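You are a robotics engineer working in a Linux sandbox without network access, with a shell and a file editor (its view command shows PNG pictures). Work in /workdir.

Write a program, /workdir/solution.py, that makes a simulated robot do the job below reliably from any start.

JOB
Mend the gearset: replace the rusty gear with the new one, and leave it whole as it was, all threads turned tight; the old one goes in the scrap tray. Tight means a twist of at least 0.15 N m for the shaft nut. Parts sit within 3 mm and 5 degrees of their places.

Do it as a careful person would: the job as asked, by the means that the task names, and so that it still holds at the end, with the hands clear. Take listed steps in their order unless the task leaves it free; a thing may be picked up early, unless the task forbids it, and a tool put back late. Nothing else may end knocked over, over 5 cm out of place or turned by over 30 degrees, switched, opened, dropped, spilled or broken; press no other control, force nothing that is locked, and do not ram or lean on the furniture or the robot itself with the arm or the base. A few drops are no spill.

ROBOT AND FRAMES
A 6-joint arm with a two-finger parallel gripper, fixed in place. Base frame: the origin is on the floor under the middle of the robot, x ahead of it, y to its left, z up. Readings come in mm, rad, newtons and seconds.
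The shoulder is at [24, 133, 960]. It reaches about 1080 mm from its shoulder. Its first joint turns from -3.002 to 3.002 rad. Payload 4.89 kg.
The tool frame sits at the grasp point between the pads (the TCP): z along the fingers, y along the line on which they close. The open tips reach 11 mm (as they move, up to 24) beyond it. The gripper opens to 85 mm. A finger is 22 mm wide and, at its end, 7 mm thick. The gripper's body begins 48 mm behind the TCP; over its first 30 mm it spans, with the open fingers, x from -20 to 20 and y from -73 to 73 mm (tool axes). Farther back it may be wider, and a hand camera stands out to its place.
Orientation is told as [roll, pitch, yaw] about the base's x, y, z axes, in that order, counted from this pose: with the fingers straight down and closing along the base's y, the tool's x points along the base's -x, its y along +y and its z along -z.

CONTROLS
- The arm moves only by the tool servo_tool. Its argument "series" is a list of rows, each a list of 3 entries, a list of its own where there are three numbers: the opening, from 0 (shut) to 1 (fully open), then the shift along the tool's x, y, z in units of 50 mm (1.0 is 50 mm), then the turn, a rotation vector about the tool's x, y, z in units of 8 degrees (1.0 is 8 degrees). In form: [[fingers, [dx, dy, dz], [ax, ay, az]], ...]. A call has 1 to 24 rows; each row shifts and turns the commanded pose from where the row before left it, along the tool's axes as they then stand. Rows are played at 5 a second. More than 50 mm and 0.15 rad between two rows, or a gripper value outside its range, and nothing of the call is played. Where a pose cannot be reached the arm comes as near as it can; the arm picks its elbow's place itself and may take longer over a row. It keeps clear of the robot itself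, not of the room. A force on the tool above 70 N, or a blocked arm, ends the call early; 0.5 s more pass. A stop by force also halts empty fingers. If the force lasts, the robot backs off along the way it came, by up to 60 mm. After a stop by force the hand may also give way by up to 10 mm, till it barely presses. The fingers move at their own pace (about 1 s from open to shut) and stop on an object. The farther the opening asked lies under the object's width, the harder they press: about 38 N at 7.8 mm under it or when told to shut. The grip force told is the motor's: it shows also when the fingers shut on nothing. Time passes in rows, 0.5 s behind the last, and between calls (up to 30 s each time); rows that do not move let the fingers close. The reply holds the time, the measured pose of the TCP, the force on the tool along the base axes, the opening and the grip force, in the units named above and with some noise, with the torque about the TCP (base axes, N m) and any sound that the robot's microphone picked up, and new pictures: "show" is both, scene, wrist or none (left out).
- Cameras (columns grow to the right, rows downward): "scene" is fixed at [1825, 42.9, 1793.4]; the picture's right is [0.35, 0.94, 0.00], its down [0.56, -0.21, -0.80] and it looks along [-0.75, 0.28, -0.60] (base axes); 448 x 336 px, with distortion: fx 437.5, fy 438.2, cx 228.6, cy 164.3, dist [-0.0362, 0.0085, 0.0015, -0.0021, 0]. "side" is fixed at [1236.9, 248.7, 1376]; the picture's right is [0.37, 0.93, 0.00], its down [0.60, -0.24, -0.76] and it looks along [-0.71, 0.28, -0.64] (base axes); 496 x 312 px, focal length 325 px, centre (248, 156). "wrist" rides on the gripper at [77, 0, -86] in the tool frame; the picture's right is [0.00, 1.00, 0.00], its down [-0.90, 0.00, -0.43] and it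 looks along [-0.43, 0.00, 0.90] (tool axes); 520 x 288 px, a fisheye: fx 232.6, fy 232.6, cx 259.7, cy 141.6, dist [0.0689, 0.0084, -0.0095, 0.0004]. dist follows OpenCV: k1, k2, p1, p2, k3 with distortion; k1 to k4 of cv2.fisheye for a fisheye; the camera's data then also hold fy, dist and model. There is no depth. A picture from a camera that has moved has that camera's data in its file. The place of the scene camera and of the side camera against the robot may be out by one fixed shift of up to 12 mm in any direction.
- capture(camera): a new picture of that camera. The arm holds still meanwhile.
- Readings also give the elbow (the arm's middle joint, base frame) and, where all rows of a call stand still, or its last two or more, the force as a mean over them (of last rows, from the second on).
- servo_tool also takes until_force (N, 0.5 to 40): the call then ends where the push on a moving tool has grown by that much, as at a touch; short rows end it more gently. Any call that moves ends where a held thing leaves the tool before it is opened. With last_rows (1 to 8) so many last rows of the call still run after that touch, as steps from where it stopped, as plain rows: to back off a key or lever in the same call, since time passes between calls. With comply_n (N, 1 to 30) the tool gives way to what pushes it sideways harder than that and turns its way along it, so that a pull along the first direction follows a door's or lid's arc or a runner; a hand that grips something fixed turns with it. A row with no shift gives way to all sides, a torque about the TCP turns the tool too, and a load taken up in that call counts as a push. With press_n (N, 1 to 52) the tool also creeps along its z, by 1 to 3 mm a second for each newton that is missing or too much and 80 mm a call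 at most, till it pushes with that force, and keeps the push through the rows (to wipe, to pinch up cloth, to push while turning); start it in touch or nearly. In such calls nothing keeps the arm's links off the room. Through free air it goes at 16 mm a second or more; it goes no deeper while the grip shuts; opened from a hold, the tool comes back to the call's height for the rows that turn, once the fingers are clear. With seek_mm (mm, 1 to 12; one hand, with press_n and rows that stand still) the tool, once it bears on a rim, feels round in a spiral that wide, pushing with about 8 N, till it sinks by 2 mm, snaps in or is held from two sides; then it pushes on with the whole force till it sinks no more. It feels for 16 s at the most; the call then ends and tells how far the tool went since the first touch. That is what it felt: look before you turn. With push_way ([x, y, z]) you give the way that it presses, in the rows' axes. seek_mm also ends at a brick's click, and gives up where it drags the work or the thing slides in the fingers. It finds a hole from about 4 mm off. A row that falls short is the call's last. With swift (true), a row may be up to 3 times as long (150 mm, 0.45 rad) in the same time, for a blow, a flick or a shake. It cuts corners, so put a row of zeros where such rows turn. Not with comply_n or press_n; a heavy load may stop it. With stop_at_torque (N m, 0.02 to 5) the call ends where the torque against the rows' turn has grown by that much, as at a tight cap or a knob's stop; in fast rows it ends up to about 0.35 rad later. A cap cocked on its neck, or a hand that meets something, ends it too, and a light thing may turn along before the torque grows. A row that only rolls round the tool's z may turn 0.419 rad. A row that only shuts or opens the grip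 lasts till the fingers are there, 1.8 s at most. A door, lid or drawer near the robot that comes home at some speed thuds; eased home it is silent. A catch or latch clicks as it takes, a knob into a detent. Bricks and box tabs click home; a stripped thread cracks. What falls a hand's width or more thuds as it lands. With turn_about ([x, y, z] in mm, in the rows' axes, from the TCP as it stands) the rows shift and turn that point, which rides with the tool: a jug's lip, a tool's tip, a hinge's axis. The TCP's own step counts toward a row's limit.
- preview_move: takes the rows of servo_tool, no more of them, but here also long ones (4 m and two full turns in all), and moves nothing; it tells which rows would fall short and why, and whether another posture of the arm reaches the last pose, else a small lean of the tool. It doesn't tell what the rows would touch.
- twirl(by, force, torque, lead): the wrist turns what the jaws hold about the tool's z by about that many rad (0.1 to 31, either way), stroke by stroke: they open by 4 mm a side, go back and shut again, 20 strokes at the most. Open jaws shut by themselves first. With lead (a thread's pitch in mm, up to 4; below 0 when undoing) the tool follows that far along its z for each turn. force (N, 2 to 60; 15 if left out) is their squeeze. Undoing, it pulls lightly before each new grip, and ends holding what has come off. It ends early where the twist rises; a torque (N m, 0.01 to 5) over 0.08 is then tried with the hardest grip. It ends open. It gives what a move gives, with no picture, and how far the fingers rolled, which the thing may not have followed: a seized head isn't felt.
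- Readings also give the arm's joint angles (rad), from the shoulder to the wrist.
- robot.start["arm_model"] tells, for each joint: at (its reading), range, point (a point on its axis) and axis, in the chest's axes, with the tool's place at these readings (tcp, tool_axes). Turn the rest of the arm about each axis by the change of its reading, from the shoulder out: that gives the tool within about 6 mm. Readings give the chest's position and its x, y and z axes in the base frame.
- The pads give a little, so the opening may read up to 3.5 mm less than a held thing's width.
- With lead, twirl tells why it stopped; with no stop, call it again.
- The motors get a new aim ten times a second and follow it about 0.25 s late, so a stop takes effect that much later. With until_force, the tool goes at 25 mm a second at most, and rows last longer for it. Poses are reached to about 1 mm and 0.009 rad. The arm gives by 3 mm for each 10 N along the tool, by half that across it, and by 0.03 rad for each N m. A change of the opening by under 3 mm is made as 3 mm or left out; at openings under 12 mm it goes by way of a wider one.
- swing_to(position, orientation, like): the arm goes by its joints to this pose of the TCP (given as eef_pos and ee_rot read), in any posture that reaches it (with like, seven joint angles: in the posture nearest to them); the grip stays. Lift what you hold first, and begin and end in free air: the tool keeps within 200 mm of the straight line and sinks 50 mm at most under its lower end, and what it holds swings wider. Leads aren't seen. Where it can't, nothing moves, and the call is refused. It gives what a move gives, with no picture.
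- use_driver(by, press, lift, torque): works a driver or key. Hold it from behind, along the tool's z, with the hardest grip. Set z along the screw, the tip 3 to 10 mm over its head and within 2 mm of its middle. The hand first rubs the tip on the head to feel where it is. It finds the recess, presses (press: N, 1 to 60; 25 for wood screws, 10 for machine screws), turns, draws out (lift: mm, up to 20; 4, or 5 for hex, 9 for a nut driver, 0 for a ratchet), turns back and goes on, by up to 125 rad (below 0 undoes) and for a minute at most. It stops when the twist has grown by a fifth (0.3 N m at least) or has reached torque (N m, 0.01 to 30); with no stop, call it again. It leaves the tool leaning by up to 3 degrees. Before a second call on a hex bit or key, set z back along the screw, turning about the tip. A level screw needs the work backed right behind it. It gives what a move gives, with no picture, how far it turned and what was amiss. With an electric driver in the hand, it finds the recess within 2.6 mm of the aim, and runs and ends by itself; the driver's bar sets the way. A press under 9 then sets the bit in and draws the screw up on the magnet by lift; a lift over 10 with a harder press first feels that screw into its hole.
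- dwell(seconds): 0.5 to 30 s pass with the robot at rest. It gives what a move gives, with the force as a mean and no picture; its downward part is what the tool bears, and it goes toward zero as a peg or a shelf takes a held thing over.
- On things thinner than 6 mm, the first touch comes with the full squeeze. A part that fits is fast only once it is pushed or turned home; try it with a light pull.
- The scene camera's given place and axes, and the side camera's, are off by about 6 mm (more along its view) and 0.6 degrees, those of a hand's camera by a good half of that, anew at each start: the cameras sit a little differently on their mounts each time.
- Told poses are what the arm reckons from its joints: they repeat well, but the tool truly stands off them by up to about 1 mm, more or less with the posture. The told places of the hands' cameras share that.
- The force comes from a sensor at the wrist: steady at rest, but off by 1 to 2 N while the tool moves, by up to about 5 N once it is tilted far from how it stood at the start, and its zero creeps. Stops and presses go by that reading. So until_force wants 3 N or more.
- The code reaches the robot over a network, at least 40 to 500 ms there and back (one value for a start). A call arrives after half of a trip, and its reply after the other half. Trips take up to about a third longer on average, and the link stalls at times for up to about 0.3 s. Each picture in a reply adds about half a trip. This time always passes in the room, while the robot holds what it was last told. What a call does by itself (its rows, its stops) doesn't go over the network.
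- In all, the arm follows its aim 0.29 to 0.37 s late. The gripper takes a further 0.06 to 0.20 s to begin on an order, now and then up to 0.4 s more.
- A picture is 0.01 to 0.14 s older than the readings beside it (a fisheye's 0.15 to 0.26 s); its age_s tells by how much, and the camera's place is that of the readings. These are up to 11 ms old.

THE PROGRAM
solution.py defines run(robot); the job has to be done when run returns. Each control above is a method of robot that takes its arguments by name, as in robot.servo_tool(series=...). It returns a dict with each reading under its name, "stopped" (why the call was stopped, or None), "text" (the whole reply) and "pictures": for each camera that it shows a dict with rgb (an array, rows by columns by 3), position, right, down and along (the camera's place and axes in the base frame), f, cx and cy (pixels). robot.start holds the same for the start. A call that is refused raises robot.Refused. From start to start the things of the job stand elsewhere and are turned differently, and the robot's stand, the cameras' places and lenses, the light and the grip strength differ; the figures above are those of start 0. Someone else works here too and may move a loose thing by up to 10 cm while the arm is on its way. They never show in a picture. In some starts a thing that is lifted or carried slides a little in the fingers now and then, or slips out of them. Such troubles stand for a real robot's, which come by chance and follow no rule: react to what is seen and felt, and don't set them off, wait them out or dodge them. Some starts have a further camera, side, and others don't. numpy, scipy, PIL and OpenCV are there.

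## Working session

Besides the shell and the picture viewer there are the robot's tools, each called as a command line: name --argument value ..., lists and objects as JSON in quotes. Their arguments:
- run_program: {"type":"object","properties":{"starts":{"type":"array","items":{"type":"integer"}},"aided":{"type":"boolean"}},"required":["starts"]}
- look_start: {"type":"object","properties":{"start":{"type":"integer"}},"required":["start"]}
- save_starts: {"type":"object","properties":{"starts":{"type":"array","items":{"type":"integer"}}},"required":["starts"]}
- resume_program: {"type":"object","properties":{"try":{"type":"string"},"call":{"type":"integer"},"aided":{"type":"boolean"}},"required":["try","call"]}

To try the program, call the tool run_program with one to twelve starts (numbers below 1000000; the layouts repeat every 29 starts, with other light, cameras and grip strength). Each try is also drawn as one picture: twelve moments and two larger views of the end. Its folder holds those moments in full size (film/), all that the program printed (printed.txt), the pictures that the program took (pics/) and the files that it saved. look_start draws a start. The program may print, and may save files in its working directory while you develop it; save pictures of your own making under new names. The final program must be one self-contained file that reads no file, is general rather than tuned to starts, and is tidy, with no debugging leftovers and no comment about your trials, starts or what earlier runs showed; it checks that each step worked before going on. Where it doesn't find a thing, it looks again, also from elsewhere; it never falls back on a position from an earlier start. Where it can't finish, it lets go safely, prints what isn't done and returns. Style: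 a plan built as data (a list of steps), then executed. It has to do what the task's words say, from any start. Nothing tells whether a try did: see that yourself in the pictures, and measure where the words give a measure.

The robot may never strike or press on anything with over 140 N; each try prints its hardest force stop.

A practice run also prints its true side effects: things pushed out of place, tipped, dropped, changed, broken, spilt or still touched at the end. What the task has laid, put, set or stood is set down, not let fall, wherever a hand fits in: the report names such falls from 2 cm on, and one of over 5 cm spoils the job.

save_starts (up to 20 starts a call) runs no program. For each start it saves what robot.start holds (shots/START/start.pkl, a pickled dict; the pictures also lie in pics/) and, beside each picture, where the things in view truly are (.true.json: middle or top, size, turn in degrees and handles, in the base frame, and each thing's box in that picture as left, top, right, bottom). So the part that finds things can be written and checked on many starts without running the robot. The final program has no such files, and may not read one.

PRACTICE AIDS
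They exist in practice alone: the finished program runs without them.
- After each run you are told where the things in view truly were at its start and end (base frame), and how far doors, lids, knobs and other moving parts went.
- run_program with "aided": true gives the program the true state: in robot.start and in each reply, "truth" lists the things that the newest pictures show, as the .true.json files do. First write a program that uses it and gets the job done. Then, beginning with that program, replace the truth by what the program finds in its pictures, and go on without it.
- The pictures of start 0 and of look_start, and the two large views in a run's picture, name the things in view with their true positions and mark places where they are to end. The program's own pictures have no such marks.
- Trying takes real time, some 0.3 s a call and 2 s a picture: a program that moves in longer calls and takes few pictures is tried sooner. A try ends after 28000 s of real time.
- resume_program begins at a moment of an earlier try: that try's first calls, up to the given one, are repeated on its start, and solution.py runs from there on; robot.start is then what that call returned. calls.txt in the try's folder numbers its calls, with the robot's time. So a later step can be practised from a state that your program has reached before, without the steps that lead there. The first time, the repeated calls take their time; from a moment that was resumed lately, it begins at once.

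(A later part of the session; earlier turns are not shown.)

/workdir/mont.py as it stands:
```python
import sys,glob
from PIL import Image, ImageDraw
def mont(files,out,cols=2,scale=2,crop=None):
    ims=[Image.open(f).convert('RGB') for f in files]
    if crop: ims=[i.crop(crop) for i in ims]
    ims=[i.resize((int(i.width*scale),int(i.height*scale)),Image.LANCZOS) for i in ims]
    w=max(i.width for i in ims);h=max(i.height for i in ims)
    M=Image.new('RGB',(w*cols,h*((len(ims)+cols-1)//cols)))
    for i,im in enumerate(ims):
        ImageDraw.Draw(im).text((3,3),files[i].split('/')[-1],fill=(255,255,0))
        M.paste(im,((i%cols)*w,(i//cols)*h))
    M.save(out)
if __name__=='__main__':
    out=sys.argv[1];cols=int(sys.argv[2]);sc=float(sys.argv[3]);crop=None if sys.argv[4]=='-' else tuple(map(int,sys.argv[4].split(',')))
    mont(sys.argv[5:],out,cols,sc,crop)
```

View /workdir/v/a.png

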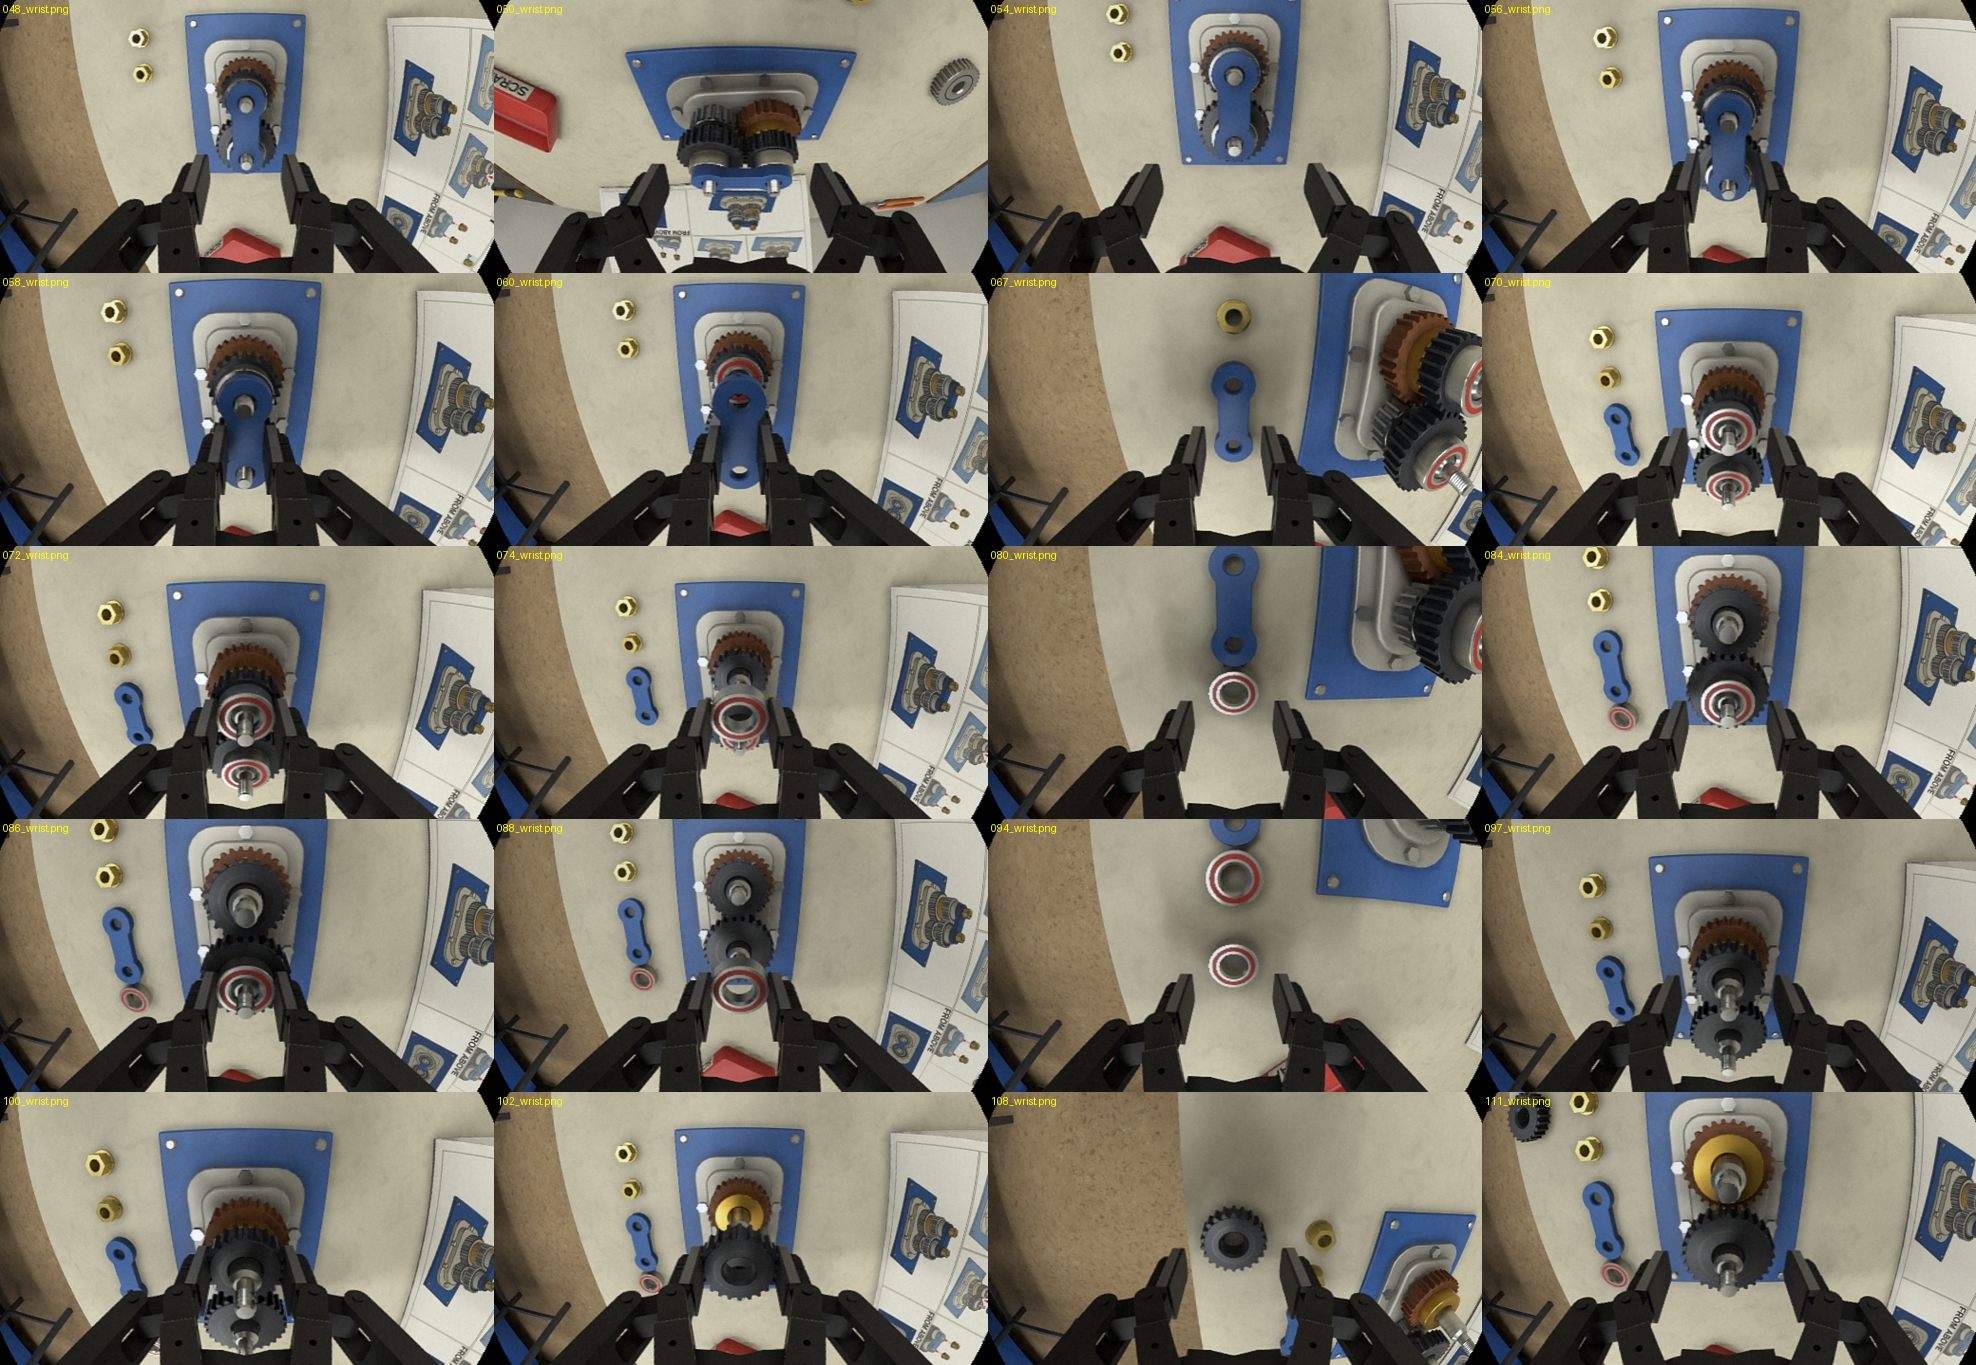

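View /workdir/v/b.png

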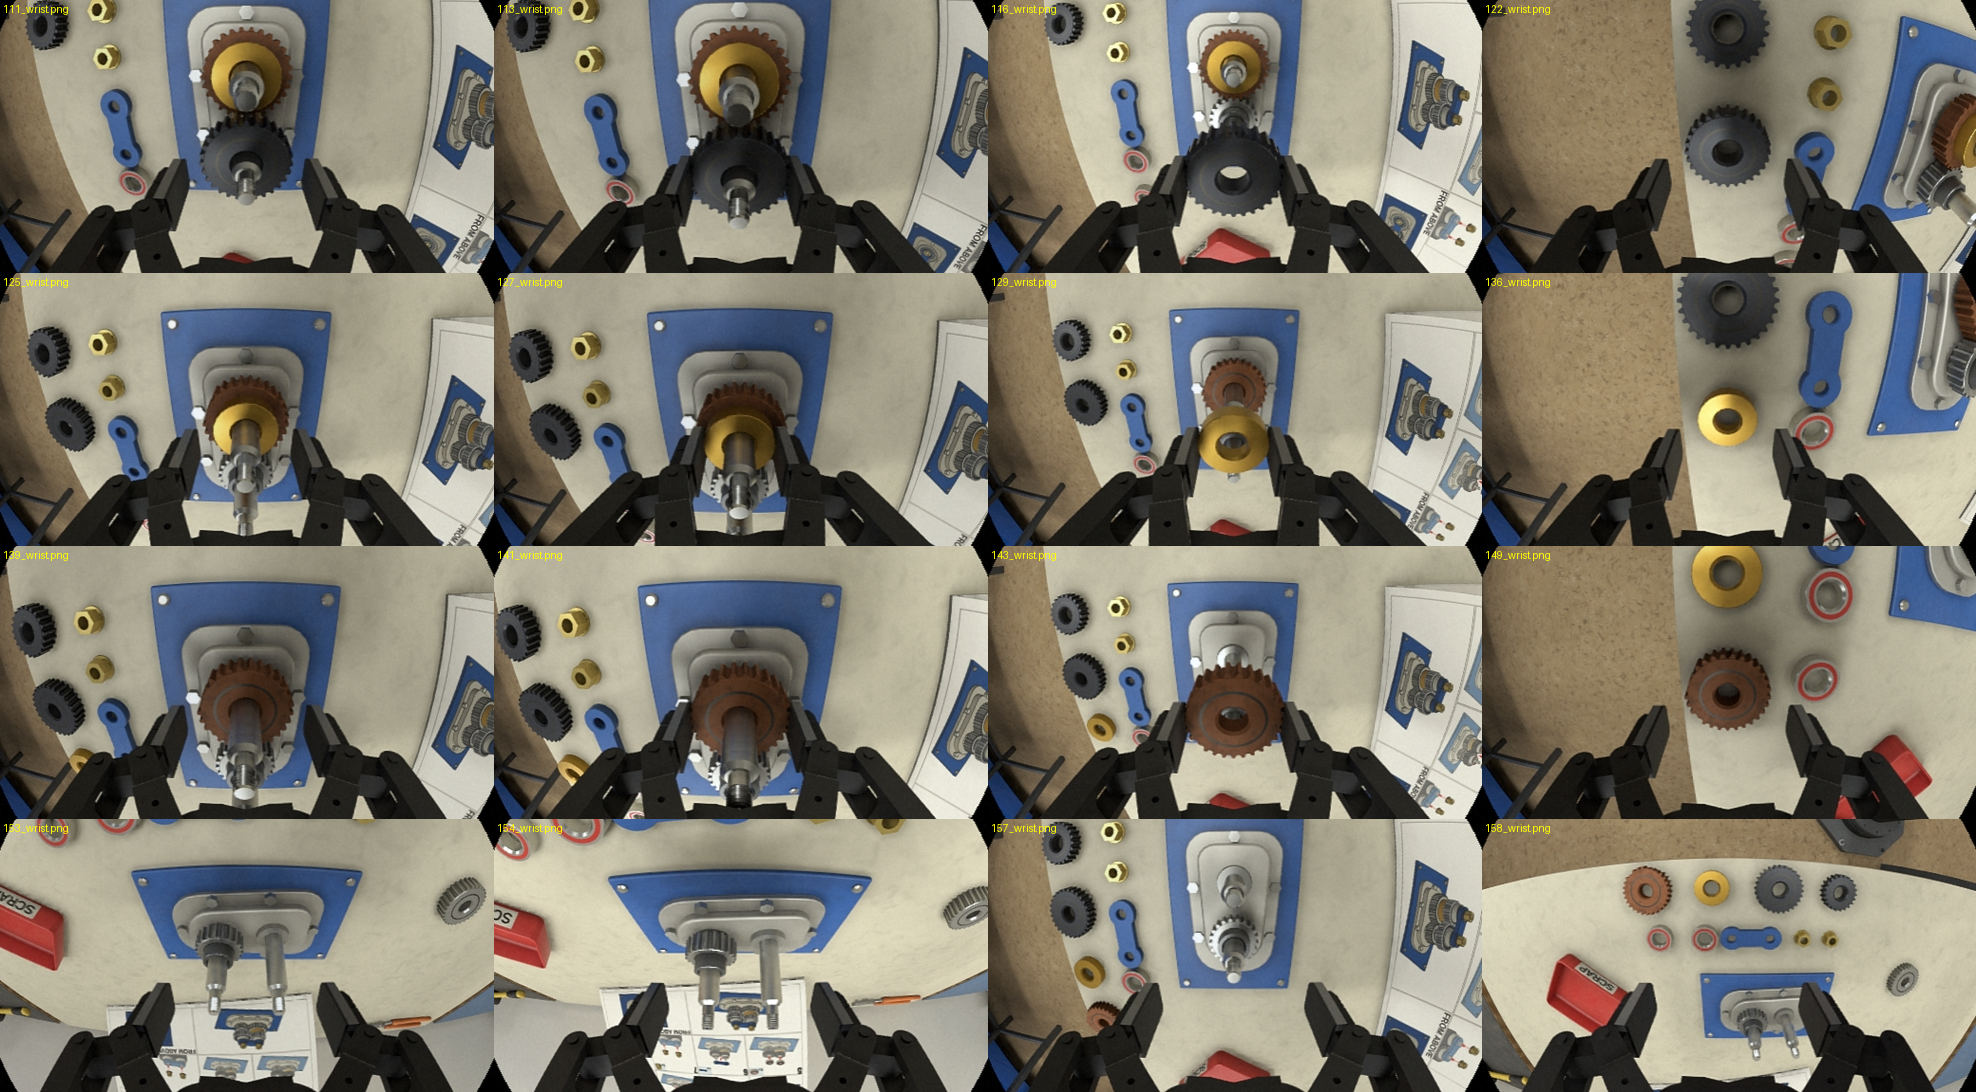

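```bash
cd /workdir && python3 - <<'E'
import pickle,numpy as np
o=pickle.load(open('runs/010_start30/out.pkl','rb'))
for tag,r in o:
    print(tag,r.get('eef_pos'),list(r.get('pictures',{})))
r=o[3][1]
p=r['pictures']['wrist']
print({k:v for k,v in p.items() if k!='rgb'})
print(r['truth'])
print(o[0][1]['arm_model'])
print(o[0][1].keys())
E
python3 mont.py v/a.png 3 1.25 - $(ls runs/010_start33/pics/*wrist.png)
```

```text
start [353.3, 461.7, 1079.4] ['scene', 'wrist', 'side']
go [353.3, 461.7, 1079.4] [353.4, 461.7, 1079.5] []
go [490.0, 347.0, 1040.0] [490.5, 346.8, 1040.6] ['scene', 'wrist']
go [490.0, 487.0, 1040.0] [490.0, 487.4, 1039.5] ['wrist']
go [490.0, 472.0, 874.0] [490.3, 472.5, 874.1] ['wrist']
go [532.0, 440.0, 854.0] [530.8, 439.0, 853.3] ['wrist']
go [487.0, 440.0, 874.0] [487.6, 440.4, 874.3] ['wrist']
go [490.0, 408.0, 874.0] [490.1, 408.0, 874.3] ['wrist']
go [490.0, 440.0, 914.0] [490.4, 439.7, 913.3] []
go [212.0, 347.0, 862.0] [212.0, 348.4, 862.5] ['wrist']
go [490.0, 440.0, 914.0] [490.5, 439.2, 914.1] []
go [731.0, 449.0, 914.0] [730.5, 448.1, 914.4] ['wrist']
{'position': array([ 490.4,  410.4, 1125.1]), 'right': array([-1.    , -0.0026,  0.0013]), 'down': array([-0.0018,  0.9018,  0.4322]), 'along': array([-0.0024,  0.4322, -0.9018]), 'f': 232.6, 'cx': 259.7, 'cy': 141.6, 'fy': 232.6, 'dist': array([ 0.0689,  0.0084, -0.0095,  0.0004]), 'model': 'fisheye', 'age_s': 0.227}
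[{'name': 'small silver gear', 'centre': [515.0, 440.0, 753.0], 'size': [41.0, 41.0, 16.0], 'yaw': 0.0, 'tilt': 0, 'foot_top_z': [745.0, 761.0]}, {'name': 'new gear', 'centre': [165.0, 347.0, 728.0], 'size': [57.0, 57.0, 16.0], 'yaw': -66.0, 'tilt': 0, 'foot_top_z': [720.0, 736.0]}, {'name': 'brass synchro ring', 'centre': [465.0, 440.0, 767.0], 'size': [42.0, 42.0, 12.0], 'yaw': 0.0, 'tilt': 0, 'foot_top_z': [761.0, 773.0]}, {'name': 'large black gear', 'centre': [515.0, 440.0, 781.0], 'size': [55.0, 55.0, 16.0], 'yaw': 0.0, 'tilt': 0, 'foot_top_z': [773.0, 789.0]}, {'name': 'small black gear', 'centre': [465.0, 440.0, 781.0], 'size': [43.0, 43.0, 16.0], 'yaw': 0.0, 'tilt': 0, 'foot_top_z': [773.0, 789.0]}, {'name': 'ball bearing', 'centre': [465.0, 440.0, 795.0], 'size': [35.0, 35.0, 12.0], 'yaw': 0.0, 'tilt': 0, 'foot_top_z': [789.0, 801.0]}, {'name': 'ball bearing', 'centre': [515.0, 440.0, 795.0], 'size': [35.0, 35.0, 12.0], 'yaw': 0.0, 'tilt': 0, 'foot_top_z': [789.0, 801.0]}, {'name': 'bridge plate', 'centre': [490.0, 440.0, 805.0], 'size': [80.0, 30.0, 9.0], 'yaw': 0.0, 'tilt': 0, 'foot_top_z': [801.0, 810.0]}, {'name': 'shaft nut', 'centre': [465.0, 440.0, 816.0], 'size': [22.0, 20.0, 13.0], 'yaw': 0.0, 'tilt': 0, 'foot_top_z': [810.0, 823.0]}, {'name': 'shaft nut', 'centre': [515.0, 440.0, 816.0], 'size': [22.0, 20.0, 13.0], 'yaw': 0.0, 'tilt': 0, 'foot_top_z': [810.0, 823.0]}, {'name': 'rusty gear', 'centre': [465.0, 440.0, 753.0], 'size': [57.0, 57.0, 16.0], 'yaw': 0.0, 'tilt': 0, 'foot_top_z': [745.0, 761.0]}, {'name': 'scrap', 'top': [731.0, 449.0, 724.0], 'size': [124.0, 104.0], 'yaw': -8.0}, {'name': 'gearset leaflet', 'centre': [537.0, 701.0, 853.0], 'size': [420.0, 193.0, 265.0], 'yaw': 17.0, 'tilt': 0, 'foot_top_z': [720.0, 985.0]}, {'name': 'scrap tray',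 'centre': [731.0, 449.0, 735.0], 'size': [130.0, 110.0, 30.0], 'yaw': -8.0, 'tilt': 0, 'foot_top_z': [720.0, 750.0]}]
{'at': [0.75677, 0.10158, 0.0, 1.62647, 1.72788, 1.56975, 0.75573], 'range': [[-2.96706, 2.96706], [-1.65806, 1.95477], [0.0, 0.0], [0.03491, 2.86234], [-1.15192, 4.76475], [-2.96706, 2.96706], [-3.05433, 3.05433]], 'point': [[60.0, 0.0, 0.0], [-34.7, 100.3, 0.0], [-34.7, 100.3, 0.0], [86.5, 34.7, 422.8], [368.0, 300.5, 361.4], [280.8, 392.8, 361.4], [353.5, 461.5, 261.4]], 'axis': [[0.0, 0.0, 1.0], [-0.6865, 0.7271, 0.0], [0.0, 0.0, 0.0], [-0.6865, 0.7271, 0.0], [0.6865, -0.7271, 0.0], [-0.7271, -0.6865, 0.0], [-0.0007, 0.0007, -1.0]], 'slides': [False, False, False, False, False, False, False], 'tcp': [353.4, 461.6, 119.4], 'tool_axes': [[-1.0, -0.0009, 0.0007], [-0.0009, 1.0, 0.0007], [-0.0007, 0.0007, -1.0]]}
dict_keys(['stopped', 'text', 't', 'eef_pos', 'ee_rot', 'force', 'ft_torque', 'opening', 'grip_force', 'joint angles', 'elbow', 'chest position', 'chest axes', 'truth', 'pictures', 'arm_model'])
```

View /workdir/v/a.png

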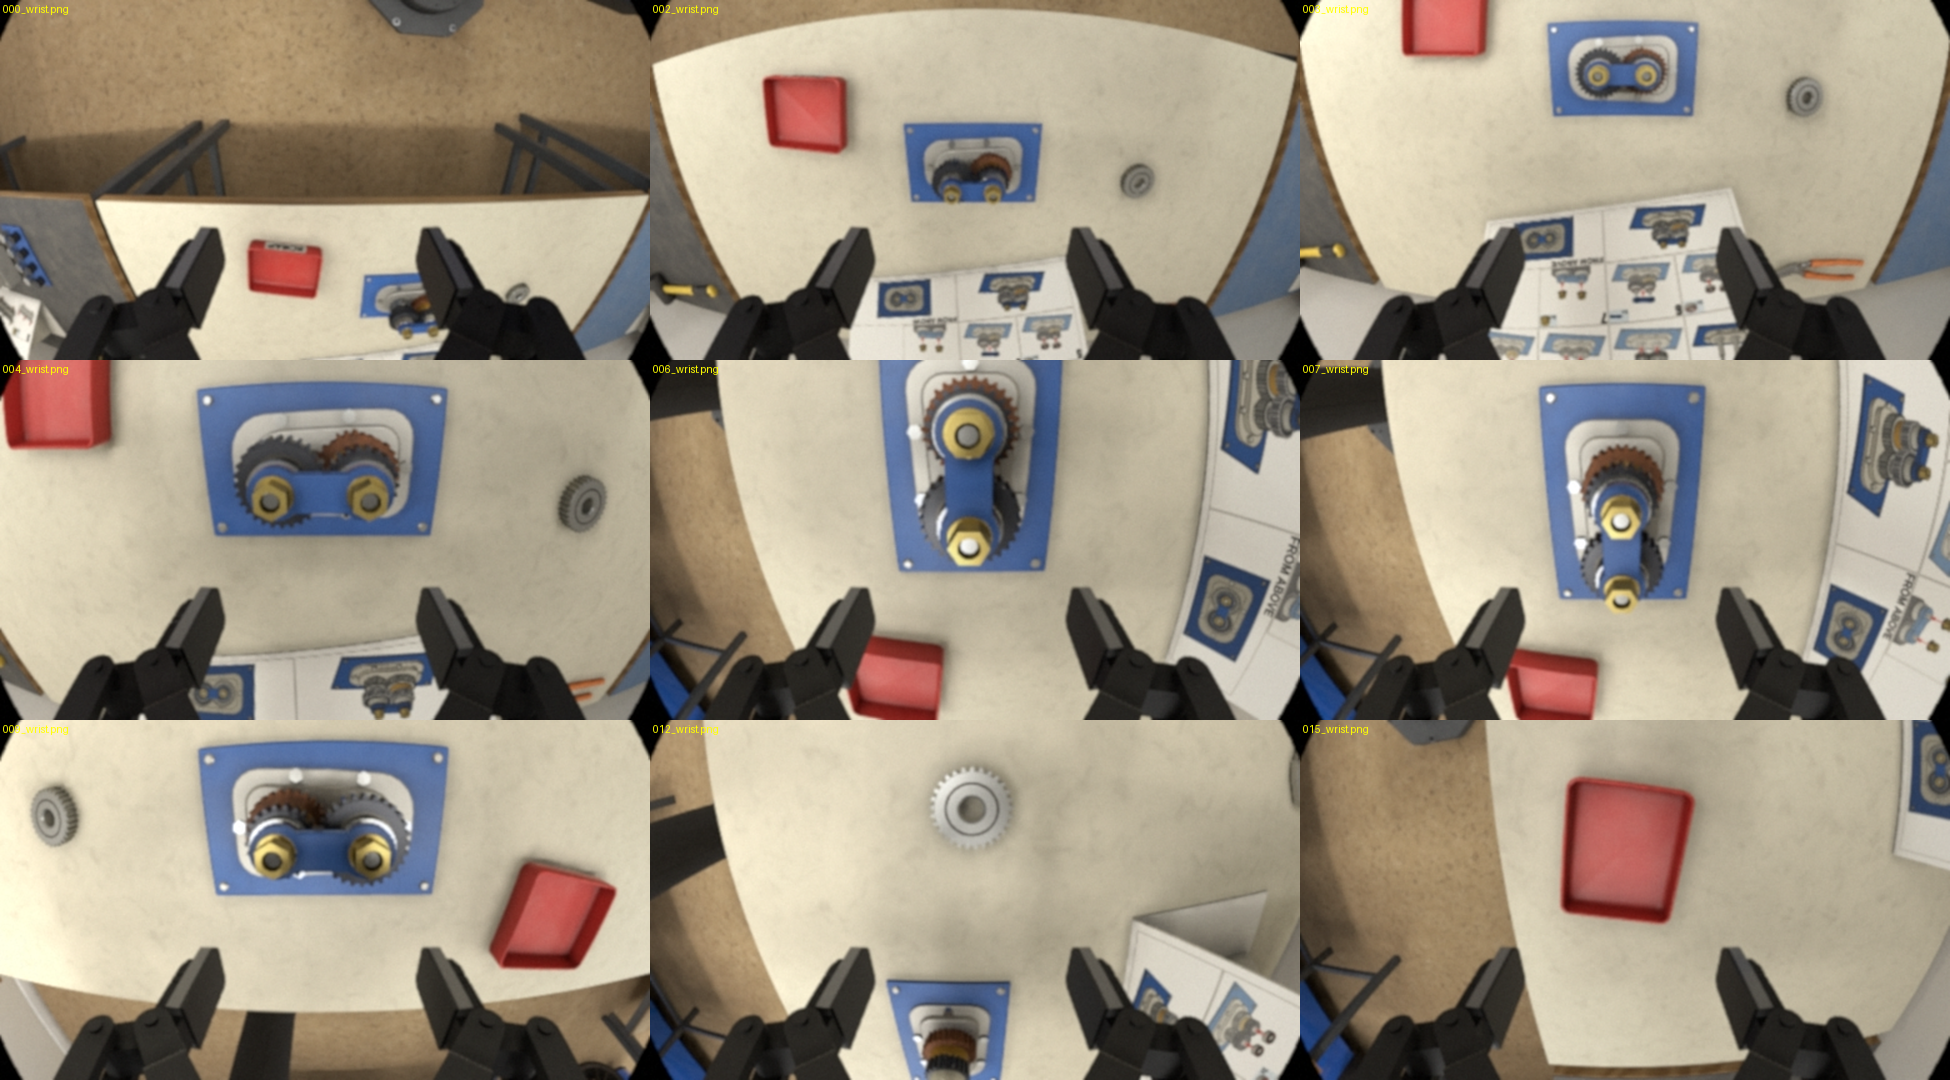

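```bash
mkdir -p /workdir/dev && cd /workdir/dev && cat > cam.py <<'E'
import numpy as np, cv2
from scipy.spatial.transform import Rotation
from scipy import ndimage, optimize

def rot_z(a):
    c,s=np.cos(a),np.sin(a)
    return np.array([[c,-s,0],[s,c,0],[0,0,1.]])
class View:
    def __init__(self, picture, mount=np.zeros(6)):
        self.lens=picture
        self.rgb=np.asarray(picture['rgb'],np.float32)[...,:3]
        u,_,vt=np.linalg.svd(np.column_stack([picture['right'],picture['down'],picture['along']]))
        self.told_axes=u@vt
        self.told_place=np.array(picture['position'],float)
        self.remount(mount)
    def remount(self,mount):
        self.place=self.told_place+self.told_axes@mount[:3]
        self.axes=self.told_axes@Rotation.from_rotvec(mount[3:6]).as_matrix()
        self.fs=1+(mount[6] if len(mount)>6 else 0)
    def project(self,points):
        q=(np.asarray(points,float)-self.place)@self.axes
        x,y,z=q[...,0],q[...,1],q[...,2]
        lens=self.lens
        if lens.get('model')=='fisheye':
            r=np.hypot(x,y)+1e-9
            t=np.arctan2(r,z); k=lens['dist']; t2=t*t
            s=t*(1+t2*(k[0]+t2*(k[1]+t2*(k[2]+t2*k[3]))))/r
            u,v,ok=x*s,y*s,t<1.25
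        else:
            ok=z>1
            u,v=x/np.maximum(z,1),y/np.maximum(z,1)
            r2=u*u+v*v; ok&=r2<1.5
            if lens.get('dist') is not None:
                k1,k2,p1,p2,k3=lens['dist']
                s=1+r2*(k1+r2*(k2+r2*k3))
                u,v=u*s+2*p1*u*v+p2*(r2+2*u*u),v*s+p1*(r2+2*v*v)+2*p2*u*v
        px=np.stack([lens['cx']+self.fs*lens['f']*u,lens['cy']+self.fs*lens.get('fy',lens['f'])*v],-1)
        return np.where(ok[...,None],px,-1e3)
    def sample(self,points):
        px=self.project(points).astype(np.float32)
        h,w=self.rgb.shape[:2]
        seen=(px[...,0]>=0)&(px[...,0]<=w-1)&(px[...,1]>=0)&(px[...,1]<=h-1)
        return cv2.remap(self.rgb,px,None,cv2.INTER_LINEAR,borderMode=cv2.BORDER_REPLICATE),seen
def grid(centre,yaw,half,res):
    xs=np.arange(-half[0],half[0]+res/2,res); ys=np.arange(-half[1],half[1]+res/2,res)
    X,Y=np.meshgrid(xs,ys)
    return np.asarray(centre,float)+np.stack([X,Y,0*X],-1)@rot_z(yaw).T
E
cat > calib.py <<'E'
import pickle,sys
from cam import *
def outline(pose,dims,view):
    hx,hy,th=dims
    R=rot_z(pose[3]); c=(view.place-pose[:3])@R
    P=[];N=[]
    for n,h,l in (((1,0),hx,hy),((-1,0),hx,hy),((0,1),hy,hx),((0,-1),hy,hx)):
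        n=np.array([*n,0.]); t=np.array([-n[1],n[0],0])
        s=np.linspace(-1,1,int(l/2))*(l-7) if False else np.linspace(-1,1,40)*(l-7)
        P.append(n*h+s[:,None]*t-[0,0,th*(c@n>h)]); N.append(np.tile(n,(len(s),1)))
    return pose[:3]+np.concatenate(P)@R.T,np.concatenate(N)@R.T
def edges(view,pose,dims,reach):
    P,N=outline(pose,dims,view)
    s=np.arange(-reach-3,reach+3.01,.25)
    rgb,seen=view.sample(P[:,None]+s[None,:,None]*N[:,None])
    bench=np.median(rgb[:,-1],0)
    c=rgb[...,2]/bench[2]-rgb[...,0]/bench[0]
    g=-ndimage.gaussian_filter1d(c,3,axis=1,order=1)
    i=12+np.argmax(g[:,12:-12],1); k=np.arange(len(P))
    win=i[:,None]+np.arange(-12,13); cw=c[k[:,None],win]
    hi,lo=cw[:,:3].mean(1),cw[:,-3:].mean(1)
    at=s[i]-3.125+.25*((cw-lo[:,None])/np.maximum(hi-lo,1e-3)[:,None]).sum(1)
    lum=rgb[k,i+12].sum(1)/bench.sum()
    good=seen.all(1)&(hi>.6*np.median(hi))&(hi>.15)&(abs(lo)<.2*hi)&(lum>.6)&(abs(at-s[i])<1)
    return view.project(P+at[:,None]*N),good
def solve(views,pose,dims,fitdims=False,fs=False,mount0=None,verbose=True):
    x=np.r_[pose,np.zeros(7),dims,0.]
    x0=x.copy()
    sig=np.r_[50,50,1e-2,1,4,4,4,.01,.01,.01,.01 if fs else 1e-6,[5,5,3] if fitdims else [1e-3]*3,.3]
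    for reach in (8,4,2,2):
        for v in views: v.remount(x[4:11])
        obs=[edges(v,x[:4],x[11:14],reach) for v in views]
        def res(x,split=False):
            out=[]
            for v,(px,good) in zip(views,obs):
                v.remount(x[4:11]); P,N=outline(x[:4],x[11:14],v)
                T=np.cross([0,0,1],N); a=v.project(P); t=v.project(P+T)-a; t/=np.linalg.norm(t,axis=1)[:,None]+1e-9
                d=px-a; out.append((d[:,0]*t[:,1]-d[:,1]*t[:,0])[good]-x[14])
            if split: return out
            return np.concatenate(out+[(x-x0)/sig*.5])
        x=optimize.least_squares(res,x,loss='soft_l1',f_scale=.3,x_scale=np.minimum(sig,1)).x
    r=res(x,True)
    return x,r
if __name__=='__main__':
  np.set_printoptions(precision=2,suppress=True,linewidth=200)
  for s in range(30,42):
    o=pickle.load(open(f'../runs/010_start{s}/out.pkl','rb'))
    T={t['name']:t for _,r in o for t in r.get('truth',[])}
    b=T['bridge plate']
    pics=[r['pictures']['wrist'] for _,r in o if 'wrist' in r.get('pictures',{})]
    views=[View(pics[i]) for i in (2,3,5,6)]
    pose=np.array([*b['centre'][:2],726,np.radians(b['yaw'])])
    x,r=solve(views,pose,[90,60,6],fitdims=True,fs=len(sys.argv)>1)
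    print(s,'dxy',x[:2]-pose[:2],'dyaw %.2f'%np.degrees(x[3]-pose[3]),'mount',x[4:7],np.degrees(x[7:10]),'fs %.4f'%x[10],'dims',x[11:14],'bias %.2f'%x[14],'rms',np.array([np.median(abs(q))*1.48 for q in r]),[len(q) for q in r])
E
time python3 calib.py; python3 calib.py fs
```

```text
30 dxy [-0.76  0.86] dyaw 0.33 mount [ 0.14  4.93 -6.34] [ 0.32  0.33 -0.21] fs -0.0000 dims [99.51 64.57  6.  ] bias 0.21 rms [0.09 0.09 0.15 0.11] [155, 160, 148, 160]
31 dxy [-0.4  -1.36] dyaw -0.31 mount [-2.81  2.31 -3.38] [-0.38 -0.35  0.32] fs 0.0000 dims [99.93 64.74  6.  ] bias 0.18 rms [0.24 0.2  0.17 0.17] [97, 160, 132, 160]
32 dxy [ 0.02 -0.43] dyaw -0.10 mount [1.54 3.27 3.22] [-0.16  0.05  0.46] fs -0.0000 dims [99.45 64.41  6.  ] bias 0.01 rms [0.2  0.12 0.14 0.13] [99, 148, 133, 146]
33 dxy [ 0.44 -0.77] dyaw 0.23 mount [ 1.56 -0.51 -0.61] [-0.07  0.21 -0.02] fs 0.0000 dims [99.04 64.11  6.  ] bias -0.02 rms [0.19 0.11 0.1  0.14] [138, 160, 141, 160]
34 dxy [ 0.24 -0.44] dyaw -0.21 mount [-2.71  5.44 -2.53] [-0.35  0.4   0.25] fs 0.0000 dims [99.21 64.27  6.  ] bias 0.04 rms [0.19 0.15 0.15 0.17] [129, 160, 143, 160]
35 dxy [ 0.2  -0.25] dyaw 0.30 mount [ 4.36  1.69 -3.43] [ 0.17  0.32 -0.42] fs 0.0000 dims [98.98 64.12  6.  ] bias 0.01 rms [0.15 0.1  0.13 0.11] [141, 160, 148, 160]
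36 dxy [ 0.93 -0.15] dyaw 0.28 mount [ 0.4   1.13 -0.72] [ 0.23  0.06 -0.27] fs 0.0000 dims [99.15 64.22  6.  ] bias 0.07 rms [0.17 0.19 0.18 0.14] [133, 160, 138, 160]
37 dxy [ 0.46 -0.45] dyaw 0.10 mount [-2.11  1.95 -4.77] [-0.05  0.27  0.1 ] fs -0.0000 dims [99.01 64.13  6.  ] bias -0.04 rms [0.17 0.11 0.14 0.15] [137, 160, 143, 160]
38 dxy [0. 0.] dyaw -0.14 mount [ -0.64   2.29 -10.64] [-0.32  0.31  0.18] fs -0.0000 dims [99.72 64.62  6.  ] bias 0.13 rms [0.19 0.11 0.14 0.13] [74, 156, 141, 156]
39 dxy [-0.35  0.28] dyaw 0.39 mount [-1.96  1.3   0.32] [-0.18 -0.03 -0.5 ] fs -0.0000 dims [99.78 64.64  6.  ] bias 0.03 rms [0.28 0.14 0.12 0.23] [41, 160, 138, 160]
40 dxy [-0.05 -1.45] dyaw -0.05 mount [-0.43  3.91 -8.78] [-0.02 -0.03  0.1 ] fs -0.0000 dims [99.17 64.24  6.  ] bias 0.09 rms [0.15 0.11 0.12 0.1 ] [111, 160, 143, 160]
41 dxy [-0.01 -0.21] dyaw 0.54 mount [ 0.36  1.98 -5.57] [ 0.43  0.23 -0.59] fs -0.0000 dims [98.87 64.07  6.  ] bias -0.01 rms [0.16 0.09 0.11 0.15] [122, 160, 147, 160]
30 dxy [-0.76  0.85] dyaw 0.27 mount [ 0.27  4.4  -4.56] [ 0.21  0.3  -0.17] fs -0.0068 dims [99.12 64.18  6.  ] bias -0.11 rms [0.1  0.11 0.14 0.12] [158, 160, 148, 160]
31 dxy [-0.39 -1.37] dyaw -0.31 mount [-2.85  2.72 -4.68] [-0.3  -0.35  0.33] fs 0.0042 dims [100.22  65.     6.  ] bias 0.33 rms [0.26 0.21 0.17 0.17] [81, 160, 133, 160]
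32 dxy [ 0.03 -0.44] dyaw -0.02 mount [1.26 3.16 3.05] [-0.19  0.12  0.4 ] fs 0.0003 dims [99.59 64.57  6.  ] bias 0.14 rms [0.19 0.12 0.14 0.12] [106, 148, 135, 142]
33 dxy [ 0.44 -0.77] dyaw 0.21 mount [ 1.63 -0.5  -0.63] [-0.06  0.19 -0.  ] fs 0.0003 dims [99.04 64.12  6.  ] bias -0.00 rms [0.18 0.09 0.08 0.11] [135, 160, 141, 160]
34 dxy [ 0.25 -0.44] dyaw -0.20 mount [-2.71  5.58 -3.05] [-0.32  0.41  0.24] fs 0.0017 dims [99.32 64.36  6.  ] bias 0.09 rms [0.19 0.16 0.18 0.14] [123, 160, 141, 160]
35 dxy [ 0.2  -0.25] dyaw 0.30 mount [ 4.37  1.7  -3.37] [ 0.17  0.32 -0.42] fs 0.0003 dims [98.93 64.08  6.  ] bias 0.01 rms [0.16 0.1  0.12 0.11] [145, 160, 147, 160]
36 dxy [ 0.93 -0.14] dyaw 0.29 mount [ 0.54  1.83 -2.74] [ 0.37  0.03 -0.28] fs 0.0072 dims [99.46 64.49  6.  ] bias 0.23 rms [0.24 0.17 0.15 0.14] [95, 160, 139, 160]
37 dxy [ 0.46 -0.45] dyaw 0.11 mount [-2.09  1.88 -4.6 ] [-0.07  0.27  0.09] fs -0.0007 dims [99.   64.11  6.  ] bias -0.05 rms [0.2  0.11 0.14 0.15] [141, 160, 143, 160]
38 dxy [ 0.01 -0.01] dyaw -0.18 mount [-0.61  1.99 -9.5 ] [-0.38  0.29  0.22] fs -0.0039 dims [99.49 64.41  6.  ] bias -0.02 rms [0.18 0.1  0.13 0.13] [73, 156, 142, 157]
39 dxy [-0.35  0.29] dyaw 0.38 mount [-1.97  1.15  0.76] [-0.21 -0.03 -0.49] fs -0.0010 dims [99.74 64.61  6.  ] bias 0.07 rms [0.33 0.14 0.13 0.24] [51, 160, 136, 160]
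40 dxy [-0.05 -1.46] dyaw -0.04 mount [-0.42  3.48 -7.22] [-0.11 -0.03  0.1 ] fs -0.0056 dims [98.88 63.97  6.  ] bias -0.10 rms [0.16 0.12 0.11 0.1 ] [124, 160, 144, 160]
41 dxy [-0.01 -0.2 ] dyaw 0.53 mount [ 0.37  1.78 -5.09] [ 0.39  0.23 -0.59] fs -0.0021 dims [98.72 63.92  6.  ] bias -0.14 rms [0.12 0.09 0.1  0.13] [120, 160, 148, 160]
real	0m5.053s
user	0m6.889s
sys	0m0.100s
```

```bash
cd /workdir/dev && python3 - <<'E'
from calib import *
np.set_printoptions(precision=2,suppress=True,linewidth=200)
D={}
for s in range(30,42):
    o=pickle.load(open(f'../runs/010_start{s}/out.pkl','rb'))
    T={t['name']:t for _,r in o for t in r.get('truth',[])}
    pics=[r['pictures']['wrist'] for _,r in o if 'wrist' in r.get('pictures',{})]
    D[s]=(T['bridge plate'],pics)
for th in (4,6,8,10):
  print('th',th); A=[]
  for s,(b,pics) in D.items():
    views=[View(pics[i]) for i in (1,2,3,4,5,6)]
    pose=np.array([*b['centre'][:2],720+th,np.radians(b['yaw'])])
    x,r=solve(views,pose,[100,65,th])
    A.append(np.r_[x[4:7],x[14],np.mean(abs(np.concatenate(r)))])
    if th==6: print(s,'dxy',x[:2]-pose[:2],'dyaw %.2f'%np.degrees(x[3]-pose[3]),'mount',x[4:7],np.degrees(x[7:10]),'bias %.2f'%x[14],'rms',np.array([np.median(abs(q))*1.48 for q in r]),[len(q) for q in r])
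  print(np.mean(A,0),np.mean(A,0)[-1]*100)
E
cd /workdir; python3 mont.py v/a.png 2 3.5 130,0,410,200 runs/007_start0/pics/154_wrist.png runs/007_start0/pics/094_wrist.png;  python3 mont.py v/b.png 1 5 300,0,520,160 runs/007_start0/pics/094_wrist.png
```

```text
th 4
[-0.06  1.79 -2.71  0.36  0.15] 14.6312954276439
th 6
30 dxy [-0.75  0.82] dyaw 0.12 mount [ 0.63  5.12 -6.85] [ 0.34  0.19 -0.05] bias 0.45 rms [0.17 0.11 0.1  0.11 0.15 0.13] [90, 146, 160, 110, 148, 160]
31 dxy [-0.38 -1.33] dyaw -0.03 mount [-3.6   2.61 -3.07] [-0.29 -0.13  0.12] bias 0.36 rms [0.47 0.31 0.22 0.18 0.22 0.16] [67, 94, 160, 109, 134, 160]
32 dxy [ 0.06 -0.39] dyaw 0.01 mount [1.18 3.58 2.57] [-0.11  0.16  0.34] bias 0.29 rms [0.21 0.17 0.13 0.16 0.14 0.16] [62, 112, 148, 108, 135, 146]
33 dxy [ 0.4  -0.82] dyaw 0.08 mount [ 2.06 -0.35 -1.99] [-0.09  0.09  0.09] bias 0.38 rms [0.42 0.19 0.13 0.14 0.17 0.13] [30, 77, 160, 109, 138, 160]
34 dxy [ 0.3  -0.41] dyaw 0.02 mount [-3.23  6.09 -3.55] [-0.24  0.56  0.06] bias 0.33 rms [0.2  0.12 0.17 0.18 0.19 0.2 ] [90, 124, 160, 108, 144, 160]
35 dxy [ 0.24 -0.26] dyaw 0.13 mount [ 4.74  2.06 -4.55] [ 0.2   0.21 -0.3 ] bias 0.49 rms [0.29 0.26 0.1  0.17 0.16 0.13] [92, 126, 160, 110, 148, 160]
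36 dxy [ 0.95 -0.21] dyaw -0.01 mount [ 1.3   1.43 -2.09] [ 0.23 -0.18 -0.05] bias 0.38 rms [0.45 0.23 0.21 0.2  0.17 0.16] [34, 95, 160, 110, 135, 160]
37 dxy [ 0.47 -0.51] dyaw -0.11 mount [-1.55  2.06 -6.23] [-0.08  0.11  0.25] bias 0.33 rms [0.25 0.15 0.15 0.1  0.12 0.14] [40, 116, 160, 110, 142, 160]
38 dxy [0.01 0.01] dyaw -0.03 mount [ -0.94   2.46 -10.72] [-0.27  0.39  0.08] bias 0.36 rms [0.58 0.15 0.13 0.13 0.13 0.21] [37, 69, 154, 106, 142, 156]
39 dxy [-0.39  0.27] dyaw 0.23 mount [-1.67  1.32  0.28] [-0.18 -0.12 -0.37] bias 0.28 rms [0.59 0.25 0.14 0.19 0.12 0.23] [31, 35, 160, 108, 141, 160]
40 dxy [-0.06 -1.41] dyaw 0.16 mount [ -1.05   3.85 -10.11] [-0.09  0.12 -0.06] bias 0.41 rms [0.44 0.17 0.14 0.19 0.18 0.14] [25, 75, 160, 110, 142, 160]
41 dxy [-0.06 -0.26] dyaw 0.16 mount [ 1.35  2.2  -7.22] [ 0.41 -0.05 -0.31] bias 0.41 rms [0.34 0.19 0.11 0.11 0.2  0.13] [30, 89, 160, 111, 148, 160]
[-0.06  2.7  -4.46  0.37  0.15] 14.819793343777201
th 8
[-0.08  3.57 -6.19  0.39  0.15] 15.367857143374067
th 10
[-0.1   4.56 -7.69  0.47  0.16] 16.286520530716793/workdir/dev/calib.py:17: RuntimeWarning: invalid value encountered in divide
  c=rgb[...,2]/bench[2]-rgb[...,0]/bench[0]
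/workdir/dev/calib.py:23: RuntimeWarning: invalid value encountered in divide
  lum=rgb[k,i+12].sum(1)/bench.sum()
/workdir/dev/calib.py:17: RuntimeWarning: divide by zero encountered in divide
  c=rgb[...,2]/bench[2]-rgb[...,0]/bench[0]
/workdir/dev/calib.py:17: RuntimeWarning: invalid value encountered in subtract
  c=rgb[...,2]/bench[2]-rgb[...,0]/bench[0]
/workdir/dev/calib.py:23: RuntimeWarning: divide by zero encountered in divide
  lum=rgb[k,i+12].sum(1)/bench.sum()
```

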